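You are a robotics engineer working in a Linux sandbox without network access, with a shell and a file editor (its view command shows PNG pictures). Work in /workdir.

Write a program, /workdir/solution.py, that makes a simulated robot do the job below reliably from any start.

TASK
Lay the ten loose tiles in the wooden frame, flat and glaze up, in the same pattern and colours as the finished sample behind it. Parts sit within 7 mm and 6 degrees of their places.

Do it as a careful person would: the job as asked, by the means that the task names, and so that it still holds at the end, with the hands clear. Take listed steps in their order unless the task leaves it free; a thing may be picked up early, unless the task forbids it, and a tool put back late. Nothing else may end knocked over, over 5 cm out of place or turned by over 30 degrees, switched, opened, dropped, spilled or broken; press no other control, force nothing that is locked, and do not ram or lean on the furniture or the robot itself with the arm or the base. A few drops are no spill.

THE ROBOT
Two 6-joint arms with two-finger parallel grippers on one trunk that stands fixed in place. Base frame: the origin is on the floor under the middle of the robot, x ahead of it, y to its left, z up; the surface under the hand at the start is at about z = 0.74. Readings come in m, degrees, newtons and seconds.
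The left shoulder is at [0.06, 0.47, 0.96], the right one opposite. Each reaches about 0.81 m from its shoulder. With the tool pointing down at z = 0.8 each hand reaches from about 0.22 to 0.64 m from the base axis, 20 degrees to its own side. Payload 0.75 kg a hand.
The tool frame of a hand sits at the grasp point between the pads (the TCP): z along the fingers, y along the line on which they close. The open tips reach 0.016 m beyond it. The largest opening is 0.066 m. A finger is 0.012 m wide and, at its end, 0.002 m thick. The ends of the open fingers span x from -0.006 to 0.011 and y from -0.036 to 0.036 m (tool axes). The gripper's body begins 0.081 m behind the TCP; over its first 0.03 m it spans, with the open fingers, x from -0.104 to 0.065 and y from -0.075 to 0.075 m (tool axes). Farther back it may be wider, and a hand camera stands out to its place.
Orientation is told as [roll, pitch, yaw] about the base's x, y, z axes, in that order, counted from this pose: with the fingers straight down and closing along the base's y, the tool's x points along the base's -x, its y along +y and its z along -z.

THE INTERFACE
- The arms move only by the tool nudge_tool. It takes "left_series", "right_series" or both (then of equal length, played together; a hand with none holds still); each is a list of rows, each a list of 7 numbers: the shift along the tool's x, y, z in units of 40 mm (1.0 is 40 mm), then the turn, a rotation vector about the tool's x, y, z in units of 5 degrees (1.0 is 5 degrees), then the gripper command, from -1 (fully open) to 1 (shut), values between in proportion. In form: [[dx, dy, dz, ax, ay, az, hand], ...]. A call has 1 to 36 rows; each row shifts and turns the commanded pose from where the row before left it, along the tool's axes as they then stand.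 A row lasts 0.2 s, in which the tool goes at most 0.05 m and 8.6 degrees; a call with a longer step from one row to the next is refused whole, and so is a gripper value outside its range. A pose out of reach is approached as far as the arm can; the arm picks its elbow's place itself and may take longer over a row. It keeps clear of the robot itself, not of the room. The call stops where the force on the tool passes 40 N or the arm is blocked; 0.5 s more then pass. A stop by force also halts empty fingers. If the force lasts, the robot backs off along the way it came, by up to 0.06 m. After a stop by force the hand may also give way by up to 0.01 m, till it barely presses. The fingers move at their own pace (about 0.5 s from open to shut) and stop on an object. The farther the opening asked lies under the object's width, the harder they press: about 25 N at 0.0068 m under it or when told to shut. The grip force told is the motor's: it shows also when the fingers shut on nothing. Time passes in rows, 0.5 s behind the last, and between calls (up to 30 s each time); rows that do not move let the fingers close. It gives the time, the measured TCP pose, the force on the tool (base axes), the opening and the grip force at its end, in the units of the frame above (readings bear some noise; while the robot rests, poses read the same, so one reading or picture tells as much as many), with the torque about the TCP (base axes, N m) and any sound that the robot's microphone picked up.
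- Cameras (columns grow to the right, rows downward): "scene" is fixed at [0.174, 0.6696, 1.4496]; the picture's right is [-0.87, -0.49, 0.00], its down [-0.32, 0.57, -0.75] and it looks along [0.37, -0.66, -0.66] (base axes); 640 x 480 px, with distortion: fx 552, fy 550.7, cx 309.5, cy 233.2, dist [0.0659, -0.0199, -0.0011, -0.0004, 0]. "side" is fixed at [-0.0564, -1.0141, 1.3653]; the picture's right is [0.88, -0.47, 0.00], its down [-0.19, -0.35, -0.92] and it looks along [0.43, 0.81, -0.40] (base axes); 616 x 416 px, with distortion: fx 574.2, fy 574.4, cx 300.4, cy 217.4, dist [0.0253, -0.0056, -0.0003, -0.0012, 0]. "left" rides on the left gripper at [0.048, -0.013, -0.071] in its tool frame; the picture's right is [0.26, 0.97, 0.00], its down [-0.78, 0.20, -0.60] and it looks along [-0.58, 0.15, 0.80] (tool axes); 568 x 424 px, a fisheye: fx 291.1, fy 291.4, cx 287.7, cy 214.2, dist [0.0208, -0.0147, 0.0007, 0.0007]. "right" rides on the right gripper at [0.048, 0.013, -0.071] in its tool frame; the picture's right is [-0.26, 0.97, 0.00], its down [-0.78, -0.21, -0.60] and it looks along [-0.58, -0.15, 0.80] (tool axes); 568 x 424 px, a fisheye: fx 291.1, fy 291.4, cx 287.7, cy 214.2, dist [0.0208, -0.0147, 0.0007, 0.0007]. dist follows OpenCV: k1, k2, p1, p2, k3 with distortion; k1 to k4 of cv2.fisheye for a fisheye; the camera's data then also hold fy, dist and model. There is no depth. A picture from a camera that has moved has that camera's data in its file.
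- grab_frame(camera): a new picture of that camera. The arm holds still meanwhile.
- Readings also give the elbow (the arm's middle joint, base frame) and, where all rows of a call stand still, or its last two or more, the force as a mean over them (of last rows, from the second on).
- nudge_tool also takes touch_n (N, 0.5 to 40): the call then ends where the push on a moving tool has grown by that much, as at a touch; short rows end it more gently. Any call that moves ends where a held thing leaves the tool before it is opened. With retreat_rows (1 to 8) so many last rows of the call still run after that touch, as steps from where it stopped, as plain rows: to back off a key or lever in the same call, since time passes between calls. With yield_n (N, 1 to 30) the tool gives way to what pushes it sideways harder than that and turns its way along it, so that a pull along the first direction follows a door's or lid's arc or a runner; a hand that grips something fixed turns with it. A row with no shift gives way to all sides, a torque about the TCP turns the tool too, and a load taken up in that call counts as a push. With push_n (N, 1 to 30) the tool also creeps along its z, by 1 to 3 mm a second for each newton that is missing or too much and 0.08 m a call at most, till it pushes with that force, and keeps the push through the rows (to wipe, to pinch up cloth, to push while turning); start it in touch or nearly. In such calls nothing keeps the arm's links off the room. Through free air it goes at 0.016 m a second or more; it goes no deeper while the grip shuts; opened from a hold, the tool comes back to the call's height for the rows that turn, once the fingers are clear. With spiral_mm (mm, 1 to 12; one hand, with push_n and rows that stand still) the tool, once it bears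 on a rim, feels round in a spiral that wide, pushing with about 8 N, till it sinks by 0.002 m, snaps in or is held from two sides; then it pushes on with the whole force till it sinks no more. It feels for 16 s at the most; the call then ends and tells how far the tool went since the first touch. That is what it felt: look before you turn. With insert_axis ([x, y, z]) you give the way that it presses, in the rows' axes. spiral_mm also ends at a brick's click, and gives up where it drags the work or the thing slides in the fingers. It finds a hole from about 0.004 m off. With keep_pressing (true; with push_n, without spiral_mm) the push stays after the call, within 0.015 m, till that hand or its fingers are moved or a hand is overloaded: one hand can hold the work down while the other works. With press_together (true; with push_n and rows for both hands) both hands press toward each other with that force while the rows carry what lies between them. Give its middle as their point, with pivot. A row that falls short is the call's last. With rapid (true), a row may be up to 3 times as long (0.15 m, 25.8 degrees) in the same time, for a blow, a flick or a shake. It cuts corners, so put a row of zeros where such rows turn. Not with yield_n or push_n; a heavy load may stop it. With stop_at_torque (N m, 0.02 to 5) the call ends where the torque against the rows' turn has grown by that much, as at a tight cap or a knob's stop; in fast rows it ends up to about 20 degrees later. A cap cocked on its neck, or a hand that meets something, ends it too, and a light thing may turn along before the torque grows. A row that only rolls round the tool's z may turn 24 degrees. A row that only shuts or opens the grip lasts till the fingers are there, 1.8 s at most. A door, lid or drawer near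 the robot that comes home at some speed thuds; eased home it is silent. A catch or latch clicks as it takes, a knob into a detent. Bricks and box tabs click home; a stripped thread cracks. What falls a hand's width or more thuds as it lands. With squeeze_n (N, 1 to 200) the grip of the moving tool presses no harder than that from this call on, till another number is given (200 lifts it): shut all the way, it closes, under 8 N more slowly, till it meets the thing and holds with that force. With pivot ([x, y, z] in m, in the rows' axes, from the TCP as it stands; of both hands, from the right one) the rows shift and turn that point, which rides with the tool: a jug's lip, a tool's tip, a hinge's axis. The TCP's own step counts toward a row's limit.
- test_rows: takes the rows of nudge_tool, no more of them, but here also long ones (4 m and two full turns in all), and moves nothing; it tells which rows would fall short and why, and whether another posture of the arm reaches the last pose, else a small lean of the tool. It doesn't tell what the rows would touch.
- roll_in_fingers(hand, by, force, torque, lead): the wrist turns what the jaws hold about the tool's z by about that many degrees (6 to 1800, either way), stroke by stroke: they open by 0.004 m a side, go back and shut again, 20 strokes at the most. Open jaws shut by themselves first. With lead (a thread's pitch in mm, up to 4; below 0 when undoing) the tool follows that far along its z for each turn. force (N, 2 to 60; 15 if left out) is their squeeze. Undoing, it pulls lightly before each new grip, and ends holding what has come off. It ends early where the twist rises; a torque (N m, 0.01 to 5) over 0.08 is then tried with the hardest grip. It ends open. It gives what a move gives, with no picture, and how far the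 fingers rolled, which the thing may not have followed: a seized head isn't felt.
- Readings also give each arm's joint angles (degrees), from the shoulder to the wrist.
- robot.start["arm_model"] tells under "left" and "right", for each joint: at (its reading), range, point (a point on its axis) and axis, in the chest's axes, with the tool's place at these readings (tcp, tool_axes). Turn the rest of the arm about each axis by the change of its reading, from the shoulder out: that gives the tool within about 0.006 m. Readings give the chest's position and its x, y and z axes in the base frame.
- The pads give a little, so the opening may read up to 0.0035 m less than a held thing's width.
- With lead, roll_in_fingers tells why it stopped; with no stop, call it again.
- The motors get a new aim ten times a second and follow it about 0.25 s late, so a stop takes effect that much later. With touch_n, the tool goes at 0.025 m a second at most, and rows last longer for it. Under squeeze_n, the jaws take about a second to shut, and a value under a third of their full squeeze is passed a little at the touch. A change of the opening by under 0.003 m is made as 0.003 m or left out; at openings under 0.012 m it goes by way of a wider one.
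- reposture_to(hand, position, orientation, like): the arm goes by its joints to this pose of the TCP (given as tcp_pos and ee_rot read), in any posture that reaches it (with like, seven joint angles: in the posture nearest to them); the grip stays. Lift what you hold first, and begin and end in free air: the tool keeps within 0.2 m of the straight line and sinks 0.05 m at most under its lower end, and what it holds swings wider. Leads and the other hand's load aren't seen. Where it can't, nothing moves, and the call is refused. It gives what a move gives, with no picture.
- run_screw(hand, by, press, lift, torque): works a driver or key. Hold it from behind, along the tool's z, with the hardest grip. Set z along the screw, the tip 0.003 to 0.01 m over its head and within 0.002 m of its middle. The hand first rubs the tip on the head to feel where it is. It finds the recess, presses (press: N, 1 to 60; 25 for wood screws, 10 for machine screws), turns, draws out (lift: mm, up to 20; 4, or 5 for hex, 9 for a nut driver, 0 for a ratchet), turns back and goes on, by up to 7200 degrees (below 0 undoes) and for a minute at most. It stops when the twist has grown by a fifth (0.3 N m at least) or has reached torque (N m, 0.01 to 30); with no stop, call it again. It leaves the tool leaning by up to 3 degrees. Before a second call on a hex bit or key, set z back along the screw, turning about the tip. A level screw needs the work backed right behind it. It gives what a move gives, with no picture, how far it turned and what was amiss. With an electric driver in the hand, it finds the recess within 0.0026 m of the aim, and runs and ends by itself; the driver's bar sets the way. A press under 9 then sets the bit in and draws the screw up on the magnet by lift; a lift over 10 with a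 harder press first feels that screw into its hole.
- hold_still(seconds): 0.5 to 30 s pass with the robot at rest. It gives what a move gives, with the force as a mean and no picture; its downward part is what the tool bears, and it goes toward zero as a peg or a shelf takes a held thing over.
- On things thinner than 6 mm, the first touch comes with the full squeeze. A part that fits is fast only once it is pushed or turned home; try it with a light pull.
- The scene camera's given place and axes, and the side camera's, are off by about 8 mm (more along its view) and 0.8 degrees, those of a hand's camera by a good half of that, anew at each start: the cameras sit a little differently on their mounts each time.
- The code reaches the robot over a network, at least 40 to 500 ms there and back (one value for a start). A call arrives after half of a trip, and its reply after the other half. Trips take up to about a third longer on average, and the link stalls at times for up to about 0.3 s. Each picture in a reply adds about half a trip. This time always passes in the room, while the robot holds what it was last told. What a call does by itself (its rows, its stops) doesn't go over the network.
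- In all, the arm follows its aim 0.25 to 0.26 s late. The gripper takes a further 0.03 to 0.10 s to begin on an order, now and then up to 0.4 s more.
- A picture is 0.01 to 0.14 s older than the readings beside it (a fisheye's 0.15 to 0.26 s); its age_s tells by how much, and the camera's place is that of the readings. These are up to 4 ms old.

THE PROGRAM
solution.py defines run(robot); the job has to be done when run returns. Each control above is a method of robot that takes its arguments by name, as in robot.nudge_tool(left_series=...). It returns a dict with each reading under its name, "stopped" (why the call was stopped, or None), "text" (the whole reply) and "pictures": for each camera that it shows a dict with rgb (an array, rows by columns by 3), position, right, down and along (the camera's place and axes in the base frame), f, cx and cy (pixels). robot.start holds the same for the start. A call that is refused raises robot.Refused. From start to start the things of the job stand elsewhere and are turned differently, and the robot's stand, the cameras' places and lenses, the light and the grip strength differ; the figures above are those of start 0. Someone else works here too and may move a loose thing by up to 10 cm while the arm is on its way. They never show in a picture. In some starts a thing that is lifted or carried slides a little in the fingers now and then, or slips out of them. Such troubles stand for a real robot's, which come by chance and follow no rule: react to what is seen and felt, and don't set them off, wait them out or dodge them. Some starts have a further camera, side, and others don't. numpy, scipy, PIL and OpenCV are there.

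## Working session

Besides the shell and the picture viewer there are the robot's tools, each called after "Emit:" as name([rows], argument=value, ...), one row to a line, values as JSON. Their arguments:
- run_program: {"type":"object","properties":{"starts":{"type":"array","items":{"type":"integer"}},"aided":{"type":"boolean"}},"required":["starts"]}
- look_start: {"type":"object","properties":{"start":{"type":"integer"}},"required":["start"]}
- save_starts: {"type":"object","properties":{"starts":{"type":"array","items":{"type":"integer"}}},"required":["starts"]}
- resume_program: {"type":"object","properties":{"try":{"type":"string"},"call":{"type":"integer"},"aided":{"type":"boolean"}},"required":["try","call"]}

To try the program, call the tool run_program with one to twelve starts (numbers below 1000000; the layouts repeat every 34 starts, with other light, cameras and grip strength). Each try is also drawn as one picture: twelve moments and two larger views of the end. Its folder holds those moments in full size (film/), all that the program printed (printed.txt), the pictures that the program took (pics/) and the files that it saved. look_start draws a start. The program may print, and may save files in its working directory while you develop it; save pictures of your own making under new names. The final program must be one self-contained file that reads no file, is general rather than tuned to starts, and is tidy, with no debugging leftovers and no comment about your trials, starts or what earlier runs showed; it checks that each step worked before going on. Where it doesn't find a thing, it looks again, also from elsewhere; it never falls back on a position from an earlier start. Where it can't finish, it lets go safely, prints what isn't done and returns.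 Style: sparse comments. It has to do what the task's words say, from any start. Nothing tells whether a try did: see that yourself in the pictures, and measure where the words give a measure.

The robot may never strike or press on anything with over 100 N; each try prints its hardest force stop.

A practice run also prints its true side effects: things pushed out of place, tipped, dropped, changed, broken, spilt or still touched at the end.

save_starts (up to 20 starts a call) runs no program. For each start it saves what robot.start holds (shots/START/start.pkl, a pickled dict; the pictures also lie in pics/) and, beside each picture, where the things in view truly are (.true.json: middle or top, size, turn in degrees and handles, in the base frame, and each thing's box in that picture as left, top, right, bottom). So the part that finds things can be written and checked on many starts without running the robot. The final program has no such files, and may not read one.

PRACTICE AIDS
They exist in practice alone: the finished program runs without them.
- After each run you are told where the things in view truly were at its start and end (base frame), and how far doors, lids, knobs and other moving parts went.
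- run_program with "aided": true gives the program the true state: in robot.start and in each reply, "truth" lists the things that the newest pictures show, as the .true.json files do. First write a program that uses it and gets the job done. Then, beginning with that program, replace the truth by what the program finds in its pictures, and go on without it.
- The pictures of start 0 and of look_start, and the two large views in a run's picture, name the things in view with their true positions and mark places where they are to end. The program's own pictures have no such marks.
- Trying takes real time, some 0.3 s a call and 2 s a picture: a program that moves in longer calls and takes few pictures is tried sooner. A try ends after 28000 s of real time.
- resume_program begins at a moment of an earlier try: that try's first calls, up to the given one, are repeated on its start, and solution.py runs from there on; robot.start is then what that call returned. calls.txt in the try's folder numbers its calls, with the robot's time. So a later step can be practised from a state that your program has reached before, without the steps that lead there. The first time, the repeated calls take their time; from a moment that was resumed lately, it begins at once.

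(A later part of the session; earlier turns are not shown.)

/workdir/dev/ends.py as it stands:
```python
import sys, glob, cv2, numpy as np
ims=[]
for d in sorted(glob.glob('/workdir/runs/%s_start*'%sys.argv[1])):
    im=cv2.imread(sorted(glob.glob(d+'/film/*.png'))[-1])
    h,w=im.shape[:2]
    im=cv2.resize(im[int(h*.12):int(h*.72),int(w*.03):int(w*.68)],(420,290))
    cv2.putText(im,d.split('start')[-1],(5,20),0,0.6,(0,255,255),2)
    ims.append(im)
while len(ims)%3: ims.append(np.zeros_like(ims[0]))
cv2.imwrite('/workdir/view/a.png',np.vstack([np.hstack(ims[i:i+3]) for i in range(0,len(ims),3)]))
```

Emit:
run_program(starts=[408,409,410,411,412,413,414,415,416,417,418,419])

```text
start 408: the program ran to its end; ended at 580 s after 383 calls; force stops 0; side effects: none; picture: runs/042_start408/film.png
truly, at the start (base frame, m): oblong tile middle [0.465, 0.245, 0.757], turned -87.0 degrees; square tile middle [0.5, 0.36, 0.757], turned -85.0 degrees; oblong tile middle [0.55, -0.225, 0.757], turned -92.0 degrees; oblong tile middle [0.635, 0.245, 0.757], turned -93.0 degrees; oblong tile middle [0.635, -0.225, 0.757], turned -88.0 degrees; oblong tile middle [0.465, -0.225, 0.757], turned -86.0 degrees; oblong tile middle [0.563, 0.227, 0.757], turned -85.0 degrees; square tile middle [0.61, 0.362, 0.757], turned 53.0 degrees; square tile middle [0.595, -0.34, 0.757], turned -87.0 degrees; square tile middle [0.495, -0.317, 0.757], turned 95.0 degrees; wooden frame middle [0.545, 0.01, 0.761], turned -90.0 degrees; tile kit board middle [0.555, 0.01, 0.746], turned -90.0 degrees
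truly, at the end (base frame, m): oblong tile middle [0.47, 0.063, 0.769], turned -91.0 degrees; square tile middle [0.467, -0.013, 0.769], turned -90.0 degrees; oblong tile middle [0.598, 0.038, 0.769], turned 0.0 degrees; oblong tile middle [0.548, 0.088, 0.769], turned 0.0 degrees; oblong tile middle [0.571, -0.041, 0.769], turned -90.0 degrees; oblong tile middle [0.494, -0.068, 0.769], turned 0.0 degrees; oblong tile middle [0.521, 0.013, 0.769], turned -90.0 degrees; square tile middle [0.624, 0.089, 0.769], turned 90.0 degrees; square tile middle [0.622, -0.013, 0.769], turned -92.0 degrees; square tile middle [0.622, -0.068, 0.769], turned 89.0 degrees
All tiles are laid.

start 409: the program ran to its end; ended at 621 s after 417 calls; force stops 0; side effects: none; picture: runs/042_start409/film.png
truly, at the start (base frame, m): oblong tile middle [0.465, 0.245, 0.757], turned -87.0 degrees; square tile middle [0.5, 0.36, 0.757], turned -85.0 degrees; oblong tile middle [0.55, -0.225, 0.757], turned -92.0 degrees; oblong tile middle [0.635, 0.245, 0.757], turned -93.0 degrees; oblong tile middle [0.635, -0.225, 0.757], turned -88.0 degrees; oblong tile middle [0.457, -0.209, 0.757], turned -91.0 degrees; oblong tile middle [0.55, 0.245, 0.757], turned -91.0 degrees; square tile middle [0.595, 0.36, 0.757], turned -94.0 degrees; square tile middle [0.595, -0.34, 0.757], turned -87.0 degrees; square tile middle [0.5, -0.34, 0.757], turned -96.0 degrees; wooden frame middle [0.545, 0.01, 0.761], turned -90.0 degrees; tile kit board middle [0.555, 0.01, 0.746], turned -90.0 degrees
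truly, at the end (base frame, m): oblong tile middle [0.468, 0.063, 0.769], turned -90.0 degrees; square tile middle [0.468, -0.013, 0.769], turned -90.0 degrees; oblong tile middle [0.598, 0.039, 0.769], turned 0.0 degrees; oblong tile middle [0.548, 0.089, 0.769], turned 0.0 degrees; oblong tile middle [0.574, -0.042, 0.769], turned -90.0 degrees; oblong tile middle [0.493, -0.066, 0.769], turned 180.0 degrees; oblong tile middle [0.522, 0.012, 0.769], turned -88.0 degrees; square tile middle [0.624, 0.089, 0.769], turned -90.0 degrees; square tile middle [0.624, -0.011, 0.769], turned -90.0 degrees; square tile middle [0.624, -0.067, 0.769], turned -90.0 degrees
All tiles are laid.

start 410: the program ran to its end; ended at 557 s after 399 calls; force stops 0; side effects: none; picture: runs/042_start410/film.png
truly, at the start (base frame, m): oblong tile middle [0.465, 0.245, 0.757], turned -87.0 degrees; square tile middle [0.5, 0.36, 0.757], turned -85.0 degrees; oblong tile middle [0.55, -0.225, 0.757], turned -92.0 degrees; oblong tile middle [0.635, 0.245, 0.757], turned -93.0 degrees; oblong tile middle [0.635, -0.225, 0.757], turned -88.0 degrees; oblong tile middle [0.465, -0.225, 0.757], turned -86.0 degrees; oblong tile middle [0.55, 0.245, 0.757], turned -91.0 degrees; square tile middle [0.595, 0.36, 0.757], turned -94.0 degrees; square tile middle [0.595, -0.34, 0.757], turned -87.0 degrees; square tile middle [0.488, -0.35, 0.757], turned 176.0 degrees; wooden frame middle [0.545, 0.01, 0.761], turned -90.0 degrees; tile kit board middle [0.555, 0.01, 0.746], turned -90.0 degrees
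truly, at the end (base frame, m): oblong tile middle [0.467, 0.063, 0.769], turned -90.0 degrees; square tile middle [0.467, -0.013, 0.769], turned -89.0 degrees; oblong tile middle [0.598, 0.038, 0.769], turned 0.0 degrees; oblong tile middle [0.548, 0.088, 0.769], turned 0.0 degrees; oblong tile middle [0.572, -0.043, 0.769], turned -90.0 degrees; oblong tile middle [0.493, -0.067, 0.769], turned 0.0 degrees; oblong tile middle [0.522, 0.012, 0.769], turned -90.0 degrees; square tile middle [0.624, 0.089, 0.769], turned -90.0 degrees; square tile middle [0.623, -0.013, 0.769], turned -92.0 degrees; square tile middle [0.622, -0.067, 0.769], turned 180.0 degrees
All tiles are laid.

start 411: the program ran to its end; ended at 615 s after 411 calls; force stops 0; side effects: none; picture: runs/042_start411/film.png
truly, at the start (base frame, m): oblong tile middle [0.465, 0.245, 0.757], turned -87.0 degrees; square tile middle [0.486, 0.377, 0.757], turned 170.0 degrees; oblong tile middle [0.55, -0.225, 0.757], turned -92.0 degrees; oblong tile middle [0.635, 0.245, 0.757], turned -93.0 degrees; oblong tile middle [0.645, -0.261, 0.757], turned -14.0 degrees; oblong tile middle [0.465, -0.225, 0.757], turned -86.0 degrees; oblong tile middle [0.55, 0.245, 0.757], turned -91.0 degrees; square tile middle [0.595, 0.36, 0.757], turned -94.0 degrees; square tile middle [0.595, -0.34, 0.757], turned -87.0 degrees; square tile middle [0.5, -0.34, 0.757], turned -96.0 degrees; wooden frame middle [0.545, 0.01, 0.761], turned -90.0 degrees; tile kit board middle [0.555, 0.01, 0.746], turned -90.0 degrees
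truly, at the end (base frame, m): oblong tile middle [0.467, 0.063, 0.769], turned -90.0 degrees; square tile middle [0.467, -0.013, 0.769], turned -180.0 degrees; oblong tile middle [0.598, 0.037, 0.769], turned 0.0 degrees; oblong tile middle [0.548, 0.088, 0.769], turned 1.0 degrees; oblong tile middle [0.573, -0.043, 0.769], turned 90.0 degrees; oblong tile middle [0.494, -0.068, 0.769], turned 0.0 degrees; oblong tile middle [0.523, 0.011, 0.769], turned -90.0 degrees; square tile middle [0.624, 0.088, 0.769], turned -89.0 degrees; square tile middle [0.623, -0.013, 0.769], turned -90.0 degrees; square tile middle [0.623, -0.066, 0.769], turned -89.0 degrees
All tiles are laid.

start 412: the program ran to its end; ended at 580 s after 399 calls; force stops 0; side effects: none; picture: runs/042_start412/film.png
truly, at the start (base frame, m): oblong tile middle [0.465, 0.245, 0.757], turned -87.0 degrees; square tile middle [0.5, 0.36, 0.757], turned -85.0 degrees; oblong tile middle [0.543, -0.185, 0.757], turned -80.0 degrees; oblong tile middle [0.635, 0.245, 0.757], turned -93.0 degrees; oblong tile middle [0.635, -0.225, 0.757], turned -88.0 degrees; oblong tile middle [0.465, -0.225, 0.757], turned -86.0 degrees; oblong tile middle [0.55, 0.245, 0.757], turned -91.0 degrees; square tile middle [0.595, 0.36, 0.757], turned -94.0 degrees; square tile middle [0.595, -0.34, 0.757], turned -87.0 degrees; square tile middle [0.493, -0.35, 0.757], turned -23.0 degrees; wooden frame middle [0.545, 0.01, 0.761], turned -90.0 degrees; tile kit board middle [0.555, 0.01, 0.746], turned -90.0 degrees
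truly, at the end (base frame, m): oblong tile middle [0.467, 0.063, 0.769], turned -90.0 degrees; square tile middle [0.469, -0.014, 0.769], turned -90.0 degrees; oblong tile middle [0.597, 0.037, 0.769], turned 1.0 degrees; oblong tile middle [0.547, 0.089, 0.769], turned 0.0 degrees; oblong tile middle [0.572, -0.043, 0.769], turned -90.0 degrees; oblong tile middle [0.494, -0.067, 0.769], turned 180.0 degrees; oblong tile middle [0.521, 0.012, 0.769], turned -90.0 degrees; square tile middle [0.624, 0.088, 0.769], turned -89.0 degrees; square tile middle [0.623, -0.014, 0.769], turned -92.0 degrees; square tile middle [0.624, -0.067, 0.769], turned 0.0 degrees
All tiles are laid.

start 413: the program ran to its end; ended at 551 s after 370 calls; force stops 0; side effects: none; picture: runs/042_start413/film.png
truly, at the start (base frame, m): oblong tile middle [0.465, 0.195, 0.757], turned -87.0 degrees; square tile middle [0.5, 0.31, 0.757], turned -85.0 degrees; oblong tile middle [0.55, -0.275, 0.757], turned -92.0 degrees; oblong tile middle [0.635, 0.195, 0.757], turned -93.0 degrees; oblong tile middle [0.635, -0.275, 0.757], turned -88.0 degrees; oblong tile middle [0.462, -0.294, 0.757], turned -69.0 degrees; oblong tile middle [0.55, 0.195, 0.757], turned -91.0 degrees; square tile middle [0.577, 0.307, 0.757], turned 33.0 degrees; square tile middle [0.585, -0.385, 0.757], turned 144.0 degrees; square tile middle [0.5, -0.39, 0.757], turned -96.0 degrees; wooden frame middle [0.545, -0.04, 0.761], turned -90.0 degrees; tile kit board middle [0.555, -0.04, 0.746], turned -90.0 degrees
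truly, at the end (base frame, m): oblong tile middle [0.467, 0.01, 0.769], turned -91.0 degrees; square tile middle [0.467, -0.069, 0.769], turned -91.0 degrees; oblong tile middle [0.598, -0.019, 0.769], turned 179.0 degrees; oblong tile middle [0.547, 0.035, 0.769], turned 0.0 degrees; oblong tile middle [0.571, -0.095, 0.769], turned -91.0 degrees; oblong tile middle [0.492, -0.12, 0.769], turned -1.0 degrees; oblong tile middle [0.521, -0.044, 0.769], turned -91.0 degrees; square tile middle [0.624, 0.035, 0.769], turned 1.0 degrees; square tile middle [0.621, -0.07, 0.769], turned 179.0 degrees; square tile middle [0.623, -0.12, 0.769], turned -91.0 degrees
All tiles are laid.

start 414: the program ran to its end; ended at 565 s after 417 calls; force stops 0; side effects: none; picture: runs/042_start414/film.png
truly, at the start (base frame, m): oblong tile middle [0.465, 0.245, 0.757], turned -87.0 degrees; square tile middle [0.5, 0.36, 0.757], turned -85.0 degrees; oblong tile middle [0.55, -0.225, 0.757], turned -92.0 degrees; oblong tile middle [0.635, 0.245, 0.757], turned -93.0 degrees; oblong tile middle [0.635, -0.225, 0.757], turned -88.0 degrees; oblong tile middle [0.465, -0.225, 0.757], turned -86.0 degrees; oblong tile middle [0.55, 0.245, 0.757], turned -91.0 degrees; square tile middle [0.595, 0.36, 0.757], turned -94.0 degrees; square tile middle [0.595, -0.34, 0.757], turned -87.0 degrees; square tile middle [0.5, -0.34, 0.757], turned -96.0 degrees; wooden frame middle [0.545, 0.01, 0.761], turned -90.0 degrees; tile kit board middle [0.555, 0.01, 0.746], turned -90.0 degrees
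truly, at the end (base frame, m): oblong tile middle [0.468, 0.063, 0.769], turned -90.0 degrees; square tile middle [0.467, -0.013, 0.769], turned -90.0 degrees; oblong tile middle [0.597, 0.039, 0.769], turned 0.0 degrees; oblong tile middle [0.548, 0.088, 0.769], turned 1.0 degrees; oblong tile middle [0.572, -0.043, 0.769], turned -90.0 degrees; oblong tile middle [0.493, -0.068, 0.769], turned 0.0 degrees; oblong tile middle [0.52, 0.01, 0.769], turned -90.0 degrees; square tile middle [0.624, 0.089, 0.769], turned -90.0 degrees; square tile middle [0.624, -0.013, 0.769], turned -90.0 degrees; square tile middle [0.624, -0.066, 0.769], turned -90.0 degrees
All tiles are laid.

start 415: the program ran to its end; ended at 531 s after 408 calls; force stops 0; side effects: none; picture: runs/042_start415/film.png
truly, at the start (base frame, m): oblong tile middle [0.465, 0.245, 0.757], turned -87.0 degrees; square tile middle [0.5, 0.36, 0.757], turned -85.0 degrees; oblong tile middle [0.55, -0.225, 0.757], turned -92.0 degrees; oblong tile middle [0.635, 0.245, 0.757], turned -93.0 degrees; oblong tile middle [0.635, -0.225, 0.757], turned -88.0 degrees; oblong tile middle [0.465, -0.225, 0.757], turned -86.0 degrees; oblong tile middle [0.552, 0.21, 0.757], turned 78.0 degrees; square tile middle [0.595, 0.36, 0.757], turned -94.0 degrees; square tile middle [0.595, -0.34, 0.757], turned -87.0 degrees; square tile middle [0.482, -0.319, 0.757], turned -4.0 degrees; wooden frame middle [0.545, 0.01, 0.761], turned -90.0 degrees; tile kit board middle [0.555, 0.01, 0.746], turned -90.0 degrees
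truly, at the end (base frame, m): oblong tile middle [0.467, 0.064, 0.769], turned -90.0 degrees; square tile middle [0.467, -0.012, 0.769], turned -90.0 degrees; oblong tile middle [0.598, 0.038, 0.769], turned 0.0 degrees; oblong tile middle [0.548, 0.09, 0.769], turned 0.0 degrees; oblong tile middle [0.572, -0.042, 0.769], turned -90.0 degrees; oblong tile middle [0.494, -0.067, 0.769], turned 0.0 degrees; oblong tile middle [0.522, 0.012, 0.769], turned 90.0 degrees; square tile middle [0.623, 0.089, 0.769], turned -90.0 degrees; square tile middle [0.622, -0.012, 0.769], turned -90.0 degrees; square tile middle [0.624, -0.067, 0.769], turned 0.0 degrees
All tiles are laid.

start 416: the program ran to its end; ended at 773 s after 548 calls; force stops 0; side effects: none; picture: runs/042_start416/film.png
truly, at the start (base frame, m): oblong tile middle [0.515, 0.245, 0.757], turned -87.0 degrees; square tile middle [0.55, 0.36, 0.757], turned -85.0 degrees; oblong tile middle [0.6, -0.225, 0.757], turned -92.0 degrees; oblong tile middle [0.685, 0.245, 0.757], turned -93.0 degrees; oblong tile middle [0.685, -0.225, 0.757], turned -88.0 degrees; oblong tile middle [0.497, -0.225, 0.757], turned -175.0 degrees; oblong tile middle [0.6, 0.245, 0.757], turned -91.0 degrees; square tile middle [0.639, 0.346, 0.757], turned -100.0 degrees; square tile middle [0.626, -0.348, 0.757], turned 74.0 degrees; square tile middle [0.55, -0.34, 0.757], turned -96.0 degrees; wooden frame middle [0.595, 0.01, 0.761], turned -90.0 degrees; tile kit board middle [0.605, 0.01, 0.746], turned -90.0 degrees; tile backer board middle [0.0, -0.95, 0.83], turned 90.0 degrees
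truly, at the end (base frame, m): oblong tile middle [0.518, 0.063, 0.769], turned -90.0 degrees; square tile middle [0.518, -0.014, 0.769], turned -91.0 degrees; oblong tile middle [0.648, 0.038, 0.769], turned 2.0 degrees; oblong tile middle [0.598, 0.089, 0.769], turned 0.0 degrees; oblong tile middle [0.624, -0.041, 0.769], turned -90.0 degrees; oblong tile middle [0.544, -0.067, 0.769], turned 179.0 degrees; oblong tile middle [0.573, 0.013, 0.769], turned -88.0 degrees; square tile middle [0.674, 0.089, 0.769], turned -90.0 degrees; square tile middle [0.674, -0.014, 0.769], turned 90.0 degrees; square tile middle [0.674, -0.065, 0.769], turned -90.0 degrees
All tiles are laid.

start 417: the program ran to its end; ended at 605 s after 380 calls; force stops 0; side effects: none; picture: runs/042_start417/film.png
truly, at the start (base frame, m): oblong tile middle [0.465, 0.195, 0.757], turned -87.0 degrees; square tile middle [0.486, 0.33, 0.757], turned -41.0 degrees; oblong tile middle [0.55, -0.275, 0.757], turned -92.0 degrees; oblong tile middle [0.635, 0.195, 0.757], turned -93.0 degrees; oblong tile middle [0.635, -0.275, 0.757], turned -88.0 degrees; oblong tile middle [0.465, -0.275, 0.757], turned -86.0 degrees; oblong tile middle [0.55, 0.195, 0.757], turned -91.0 degrees; square tile middle [0.595, 0.31, 0.757], turned -94.0 degrees; square tile middle [0.608, -0.387, 0.757], turned 8.0 degrees; square tile middle [0.5, -0.39, 0.757], turned -96.0 degrees; wooden frame middle [0.545, -0.04, 0.761], turned -90.0 degrees; tile kit board middle [0.555, -0.04, 0.746], turned -90.0 degrees
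truly, at the end (base frame, m): oblong tile middle [0.468, 0.012, 0.769], turned -90.0 degrees; square tile middle [0.467, -0.068, 0.769], turned -1.0 degrees; oblong tile middle [0.597, -0.018, 0.769], turned 179.0 degrees; oblong tile middle [0.548, 0.038, 0.769], turned 0.0 degrees; oblong tile middle [0.574, -0.093, 0.769], turned -90.0 degrees; oblong tile middle [0.493, -0.119, 0.769], turned 0.0 degrees; oblong tile middle [0.521, -0.043, 0.769], turned -90.0 degrees; square tile middle [0.624, 0.036, 0.769], turned -90.0 degrees; square tile middle [0.624, -0.069, 0.769], turned 0.0 degrees; square tile middle [0.624, -0.119, 0.769], turned -90.0 degrees
All tiles are laid.

start 418: the program ran to its end; ended at 536 s after 374 calls; force stops 0; side effects: none; picture: runs/042_start418/film.png
truly, at the start (base frame, m): oblong tile middle [0.465, 0.245, 0.757], turned -87.0 degrees; square tile middle [0.5, 0.36, 0.757], turned -85.0 degrees; oblong tile middle [0.55, -0.225, 0.757], turned -92.0 degrees; oblong tile middle [0.635, 0.245, 0.757], turned -93.0 degrees; oblong tile middle [0.635, -0.225, 0.757], turned -88.0 degrees; oblong tile middle [0.465, -0.225, 0.757], turned -86.0 degrees; oblong tile middle [0.55, 0.245, 0.757], turned -91.0 degrees; square tile middle [0.595, 0.36, 0.757], turned -94.0 degrees; square tile middle [0.609, -0.345, 0.757], turned -177.0 degrees; square tile middle [0.5, -0.34, 0.757], turned -96.0 degrees; wooden frame middle [0.545, 0.01, 0.761], turned -90.0 degrees; tile kit board middle [0.555, 0.01, 0.746], turned -90.0 degrees
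truly, at the end (base frame, m): oblong tile middle [0.467, 0.063, 0.769], turned -90.0 degrees; square tile middle [0.467, -0.014, 0.769], turned -90.0 degrees; oblong tile middle [0.597, 0.038, 0.769], turned 0.0 degrees; oblong tile middle [0.546, 0.088, 0.769], turned 0.0 degrees; oblong tile middle [0.573, -0.042, 0.769], turned -90.0 degrees; oblong tile middle [0.493, -0.066, 0.769], turned 0.0 degrees; oblong tile middle [0.521, 0.012, 0.769], turned -89.0 degrees; square tile middle [0.624, 0.089, 0.769], turned -90.0 degrees; square tile middle [0.624, -0.012, 0.769], turned -180.0 degrees; square tile middle [0.623, -0.067, 0.769], turned -89.0 degrees
All tiles are laid.

start 419: the program ran to its end; ended at 663 s after 419 calls; force stops 0; side effects: none; picture: runs/042_start419/film.png
truly, at the start (base frame, m): oblong tile middle [0.465, 0.245, 0.757], turned -87.0 degrees; square tile middle [0.481, 0.365, 0.757], turned 125.0 degrees; oblong tile middle [0.55, -0.225, 0.757], turned -92.0 degrees; oblong tile middle [0.635, 0.245, 0.757], turned -93.0 degrees; oblong tile middle [0.635, -0.225, 0.757], turned -88.0 degrees; oblong tile middle [0.465, -0.225, 0.757], turned -86.0 degrees; oblong tile middle [0.55, 0.245, 0.757], turned -91.0 degrees; square tile middle [0.595, 0.36, 0.757], turned -94.0 degrees; square tile middle [0.598, -0.356, 0.757], turned -88.0 degrees; square tile middle [0.5, -0.34, 0.757], turned -96.0 degrees; wooden frame middle [0.545, 0.01, 0.761], turned -90.0 degrees; tile kit board middle [0.555, 0.01, 0.746], turned -90.0 degrees
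truly, at the end (base frame, m): oblong tile middle [0.468, 0.063, 0.769], turned -90.0 degrees; square tile middle [0.467, -0.013, 0.769], turned 90.0 degrees; oblong tile middle [0.598, 0.038, 0.769], turned 0.0 degrees; oblong tile middle [0.545, 0.089, 0.769], turned 0.0 degrees; oblong tile middle [0.573, -0.043, 0.769], turned -91.0 degrees; oblong tile middle [0.494, -0.067, 0.769], turned 0.0 degrees; oblong tile middle [0.522, 0.012, 0.769], turned -90.0 degrees; square tile middle [0.624, 0.088, 0.769], turned -90.0 degrees; square tile middle [0.623, -0.013, 0.769], turned -91.0 degrees; square tile middle [0.623, -0.066, 0.769], turned -91.0 degrees
All tiles are laid.
```

```bash
cd /workdir/dev && cat chk.py && cat > e042.txt <<'E'
408 545 10 470 63 -91 467 -13 -90 598 38 0 548 88 0 571 -41 -90 494 -68 0 521 13 -90 624 89 90 622 -13 -92 622 -68 89
409 545 10 468 63 -90 468 -13 -90 598 39 0 548 89 0 574 -42 -90 493 -66 180 522 12 -88 624 89 -90 624 -11 -90 624 -67 -90
410 545 10 467 63 -90 467 -13 -89 598 38 0 548 88 0 572 -43 -90 493 -67 0 522 12 -90 624 89 -90 623 -13 -92 622 -67 180
411 545 10 467 63 -90 467 -13 -180 598 37 0 548 88 1 573 -43 90 494 -68 0 523 11 -90 624 88 -89 623 -13 -90 623 -66 -89
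412 545 10 467 63 -90 469 -14 -90 597 37 1 547 89 0 572 -43 -90 494 -67 180 521 12 -90 624 88 -89 623 -14 -92 624 -67 0
413 545 -40 467 10 -91 467 -69 -91 598 -19 179 547 35 0 571 -95 -91 492 -120 -1 521 -44 -91 624 35 1 621 -70 179 623 -120 -91
414 545 10 468 63 -90 467 -13 -90 597 39 0 548 88 1 572 -43 -90 493 -68 0 520 10 -90 624 89 -90 624 -13 -90 624 -66 -90
415 545 10 467 64 -90 467 -12 -90 598 38 0 548 90 0 572 -42 -90 494 -67 0 522 12 90 623 89 -90 622 -12 -90 624 -67 0
416 595 10 518 63 -90 518 -14 -91 648 38 2 598 89 0 624 -41 -90 544 -67 179 573 13 -88 674 89 -90 674 -14 90 674 -65 -90
417 545 -40 468 12 -90 467 -68 -1 597 -18 179 548 38 0 574 -93 -90 493 -119 0 521 -43 -90 624 36 -90 624 -69 0 624 -119 -90
418 545 10 467 63 -90 467 -14 -90 597 38 0 546 88 0 573 -42 -90 493 -66 0 521 12 -89 624 89 -90 624 -12 -180 623 -67 -89
419 545 10 468 63 -90 467 -13 90 598 38 0 545 89 0 573 -43 -91 494 -67 0 522 12 -90 624 88 -90 623 -13 -91 623 -66 -91
E
python chk.py e042.txt; python ends.py 042; for d in ../runs/042_*; do echo -n "$(basename $d) $(grep -c reposture_to $d/calls.txt); "; done
```

```text
import sys, numpy as np
NOM=[('g',-78,52,90),('b',-78,-26,None),('w',52,26,0),('w',0,78,0),('g',26,-52,90),('w',-52,-78,0),('g',-26,0,90),('y',78,78,None),('b',78,-26,None),('y',78,-78,None)]
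for line in open(sys.argv[1]):
    f=line.split()
    if not f: continue
    s=int(f[0]); c=np.array(f[1:3],float); v=np.array(f[3:],float).reshape(10,3)
    worst=0; wa=0; used=set()
    for (col,*_),(x,y,a) in zip(NOM,v):
        d,j=min((np.hypot(x-c[0]-n[1],y-c[1]-n[2]),j) for j,n in enumerate(NOM) if n[0]==col)
        used.add(j); n=NOM[j]
        da=abs((a+45)%90-45) if n[3] is None else abs((a-n[3]+90)%180-90)
        worst=max(worst,d); wa=max(wa,da)
    print(s,'slots',len(used),'worst mm %.1f deg %.0f'%(worst,wa),'OK' if worst<=7 and wa<=6 and len(used)==10 else 'FAIL')
408 slots 10 worst mm 3.6 deg 2 OK
409 slots 10 worst mm 5.1 deg 2 OK
410 slots 10 worst mm 3.6 deg 2 OK
411 slots 10 worst mm 4.1 deg 1 OK
412 slots 10 worst mm 2.8 deg 2 OK
413 slots 10 worst mm 5.1 deg 1 OK
414 slots 10 worst mm 3.2 deg 1 OK
415 slots 10 worst mm 4.1 deg 0 OK
416 slots 10 worst mm 5.0 deg 2 OK
417 slots 10 worst mm 4.0 deg 1 OK
418 slots 10 worst mm 4.1 deg 1 OK
419 slots 10 worst mm 3.6 deg 1 OK
042_start408 2; 042_start409 2; 042_start410 3; 042_start411 2; 042_start412 2; 042_start413 2; 042_start414 3; 042_start415 2; 042_start416 2; 042_start417 2; 042_start418 2; 042_start419 3; 
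```

View /workdir/view/a.png

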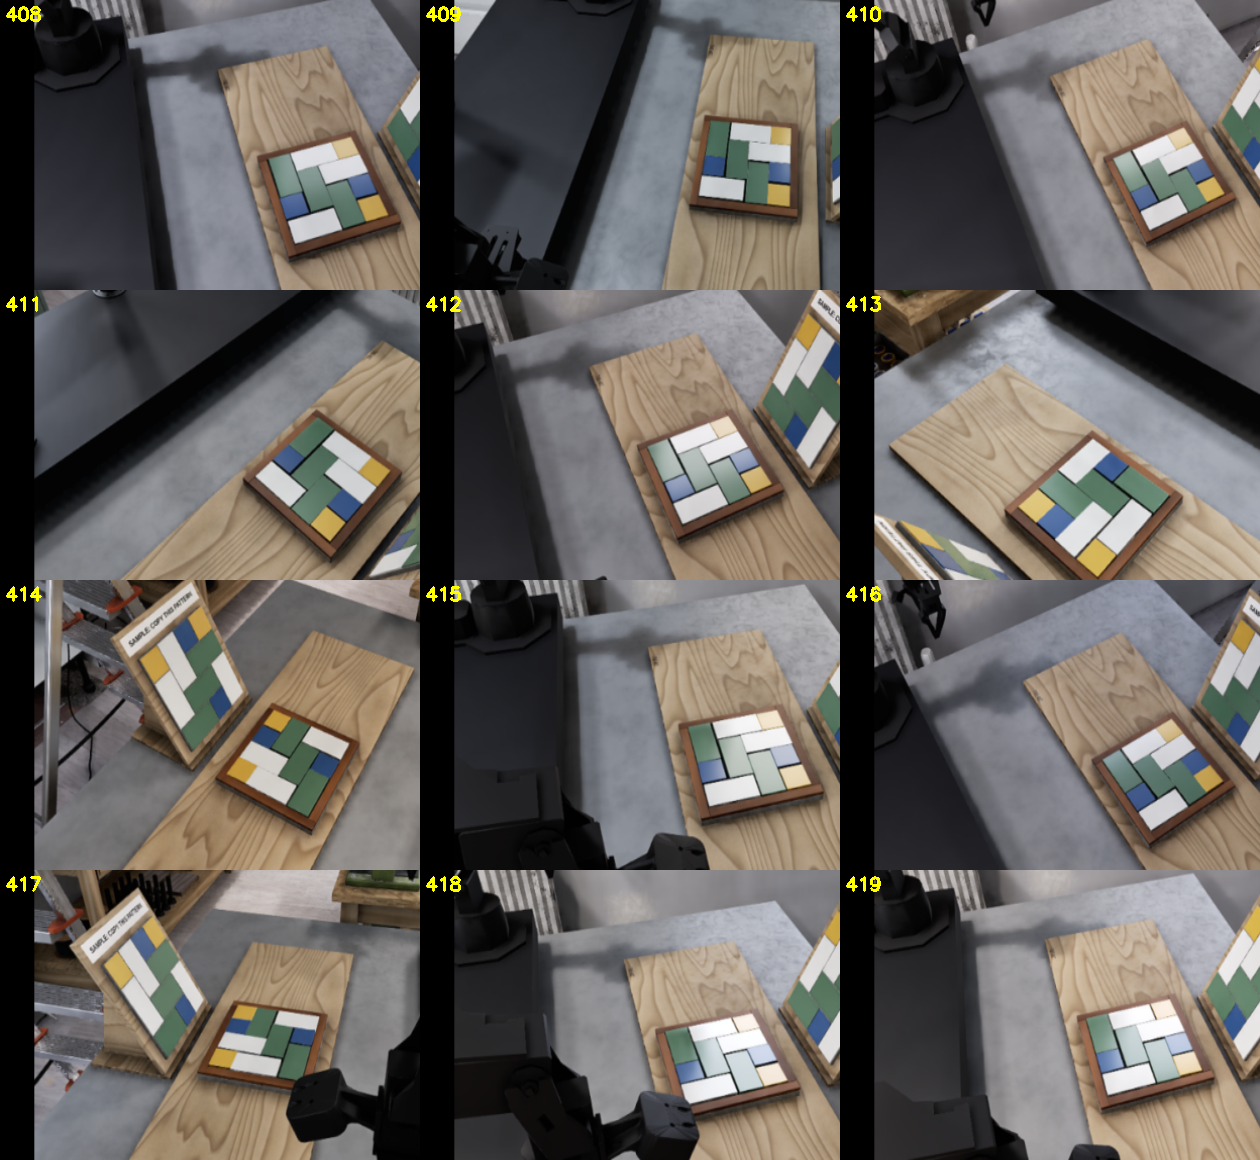

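```bash
cd /workdir/dev && cat h1.py && cat o_res.py && ls ../runs/041_start354 | head -40 && grep -n "" ../runs/041_start354/printed.txt | cut -c1-220 | sed -n 1,140p
```

```text
import sys, time, traceback, pickle
sys.path.insert(0, '/workdir/dev')
from dbg import Rec, overlay, dump, undump
RESUME, CUT = None, 9999
_run = run
def run(robot):
    robot = Rec(robot); L = robot.log; S = {'n': 0, 'job': None}
    def name(t): return 'frame' if isinstance(t, Frame) else '%s%d' % (t.colour[0].upper(), t.cells) + ('#%d' % S['job'].world.tiles.index(t) if t in S['job'].world.tiles else '')
    def loc(t):
        w = S['job'].world
        s = '%s(%.1f,%.1f,%.1f y%.1f t%.1f%s fit%.2f/%d)' % (name(t), *(w.frame.local(t.p) * 1e3), (t.yaw - w.frame.yaw) / DEG, t.tilt / DEG, '' if t.flat else ' PROP', t.fit, t.shown)
        if not t.found: s += 'LOST'
        T = robot.truth or []
        fr = [x for x in T if x['name'] == 'wooden frame']
        if fr: S['fr'] = fr[0]
        c = [x for x in T if x['name'] == ('oblong tile' if getattr(t, 'cells', 0) == 2 else 'square tile')]
        if c and 'fr' in S and t is not w.frame:
            F = Frame(S['fr']['centre'], wrap(S['fr']['yaw'] * DEG, np.pi / 2))
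            x = min(c, key=lambda x: np.linalg.norm(F.local(np.array(x['centre'])) - w.frame.local(t.p)))
            d = (F.local(np.array(x['centre'])) - w.frame.local(t.p)) * 1e3
            s += ' true+(%.1f,%.1f,%.1f y%.1f t%.0f)' % (*d, wrap(x['yaw'] * DEG - F.yaw - t.yaw + w.frame.yaw, t.period) / DEG, x['tilt'])
        return s
    def wrapm(cls, k, before=None, after=None):
        f = getattr(cls, k)
        def g(self, *a, **kw):
            if before: before(self, *a, **kw)
            r = None
            try:
                r = f(self, *a, **kw); return r
            finally:
                if after: after(self, r, *a, **kw)
        setattr(cls, k, g)
    wrapm(Job, '__init__', after=lambda j, r, *a: S.update(job=j))
    def obs(w, e, view, *a, **k):
        S['n'] += 1; S['e'] = e
        overlay(view, e, 'v%03d.jpg' % robot.n)
    wrapm(World, 'observe', after=obs)
    def looked(j, r, *watched, **k):
        e = S.get('e')
        L('  look', j.arm.name[0], 'fit %.2f' % e.fit.mean() if e else 'NOFIT', 'tip', np.round(j.world.frame.local(j.arm.tip) * 1e3, 1), *[loc(t) for t in ([j.held] if j.held else []) + list(watched)])
    def prelook(j, *w, **k): dump((j, w, k), 'l%03d.pkl' % (robot.n + 1), globals())
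    def pic(j, v, c):
        with open('p%03d.pkl' % robot.n, 'wb') as f: pickle.dump((robot.last['pictures'][c], robot.truth, S.get('fr')), f)
    wrapm(Job, 'picture', after=pic)
    wrapm(Job, 'look', before=prelook, after=looked)
    mf = open('moves.txt', 'w')
    def pre(a, path, free=True): S['q0'] = a.q
    def post(a, r, path, free=True):
        r2 = lambda v: np.round(v, 2).tolist()
        print(robot.n, a.name[0], int(free), 'dq', r2((path[-1] - S['q0']) / DEG), 'miss', r2((a.q - path[-1]) / DEG), 'lag', r2((a.q - a.command) / DEG), 'mm', r2((a.tip - a.pose(path[-1])[0]) * 1e3), 'q5 %.0f' % (a.q[4] / DEG), file=mf, flush=True)
    wrapm(Arm, 'follow', before=pre, after=post)
    def mv(j, m):
        R = m.axes if isinstance(m, Push) else m.tile.R @ m.axes
        L('PUSH' if isinstance(m, Push) else 'PICK', m.arm.name, loc(m.tile), 'az%d lean%d' % (bearing(R[:, 2]) / DEG, np.arccos(-R[2, 2]) / DEG), 'cost', m.cost,
          *(['dir%d len%.1f' % (bearing(m.tile.R @ m.way) / DEG, np.linalg.norm(j.world.frame.place(m.end) - m.tile.place(m.contact)) * 1e3), 'at', m.contact * 1e3] if isinstance(m, Push) else ['pt', m.point * 1e3, 'open', m.opening * 1e3]))
    wrapm(Job, 'pick', before=mv); wrapm(Job, 'push', before=mv)
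    wrapm(Job, 'set_down', before=lambda j, s: L('SET', str(s), 'slot', s.middle * 1e3, 'hold', j.hold[0] * 1e3, 'gap', j.arm.gap * 1e3), after=lambda j, r, s: L('  misfit', np.array(j.world.misfit(s)) * [1e3, 1 / DEG]))
    wrapm(Job, 'release_height', after=lambda j, r, l: L('  landing', np.round(j.world.frame.local(l.place) * 1e3, 1), 'lift', r * 1e3, 'cost', l.cost))
    wrapm(Job, 'search', before=lambda j, t: L('SEARCH', loc(t)), after=lambda j, r, t: L('  ->', loc(t)))
    wrapm(Job, 'recover', before=lambda j: L('RECOVER'))
    wrapm(Job, 'inspect', after=lambda j, r: L('INSPECTED', *['\n   %s %s' % (np.round(np.array(j.world.misfit(s)) * [1e3, 1 / DEG], 1), loc(s.tile)) for s in j.plan.slots]))
    def surveyed(j, r):
        L('SURVEY', 'frame', j.world.frame.p * 1e3, j.world.frame.yaw / DEG, 'readings', len(j.world.readings), *['\n   ' + loc(t) + str(np.round(t.hues, 2)) for t in j.world.tiles])
        for a in j.arms: L(a.name, 'err', a.error[:6] / DEG, a.error[6:9] * 1e3, a.error[9:12] / DEG, a.error[12:15] * 1e3, a.error[15:] * 1e3, 'origin', a.origin * 1e3)
        if j.plan: L(*['\n   %s <- %s' % (s, name(s.tile)) for s in j.plan.slots])
    wrapm(Job, 'survey', after=surveyed)
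    wrapm(World, 'take_stock', after=lambda w, r, v: L('  stock', len(w.bodies) - 1, 'of', len(w.sighted), 'readings', len(w.readings)))
    def snap(j, slot): dump((j, slot), 's%03d.pkl' % robot.n, globals())
    wrapm(Job, 'advance', before=snap)
    Upset.__init__ = lambda s, *a: (Exception.__init__(s, *a), L('UPSET', *a))[0]
    Stuck.__init__ = lambda s, *a: (Exception.__init__(s, *a), L('STUCK', *a))[0]
    t0 = time.process_time()
    if RESUME:
        old = undump('/workdir/runs/%s/s%03d.pkl' % RESUME[:2], globals(), robot)[0]; robot.n = RESUME[1]
        def init(j, r): j.__dict__.update(old.__dict__); S['job'] = j
        Job.__init__ = init
    def cut(j, s):
        if robot.n > CUT: raise Stuck('cut')
    wrapm(Job, 'advance', before=cut)
    try:
        _run(robot)
    except Exception:
        L(traceback.format_exc()); print(traceback.format_exc()[-600:])
    L('END cpu', time.process_time() - t0)
    print('calls', robot.n, 'clock', robot.clock)
_run2 = run
def run(robot):
    global RESUME
    def gap(c):
        j = undump('/workdir/runs/%s/s%03d.pkl' % c, globals(), None)[0]
        return abs(max(a.state['clock'] for a in j.arms) - robot.start.get('clock', 0))
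    RESUME = min([('033_start204', 366), ('033_start209', 352), ('033_start34025', 568)], key=gap)
    _run2(robot)
calls.txt
film
film.png
l007.pkl
l009.pkl
l011.pkl
l014.pkl
l016.pkl
l018.pkl
l021.pkl
l025.pkl
l028.pkl
l031.pkl
l034.pkl
l036.pkl
l038.pkl
l040.pkl
l046.pkl
l049.pkl
l051.pkl
l053.pkl
l055.pkl
l057.pkl
l059.pkl
l061.pkl
l063.pkl
l065.pkl
l067.pkl
l069.pkl
l071.pkl
l073.pkl
l075.pkl
l077.pkl
l079.pkl
l081.pkl
l083.pkl
l085.pkl
l087.pkl
l090.pkl
l092.pkl
1:All tiles are laid.
2:calls 865 clock 1214.4
```

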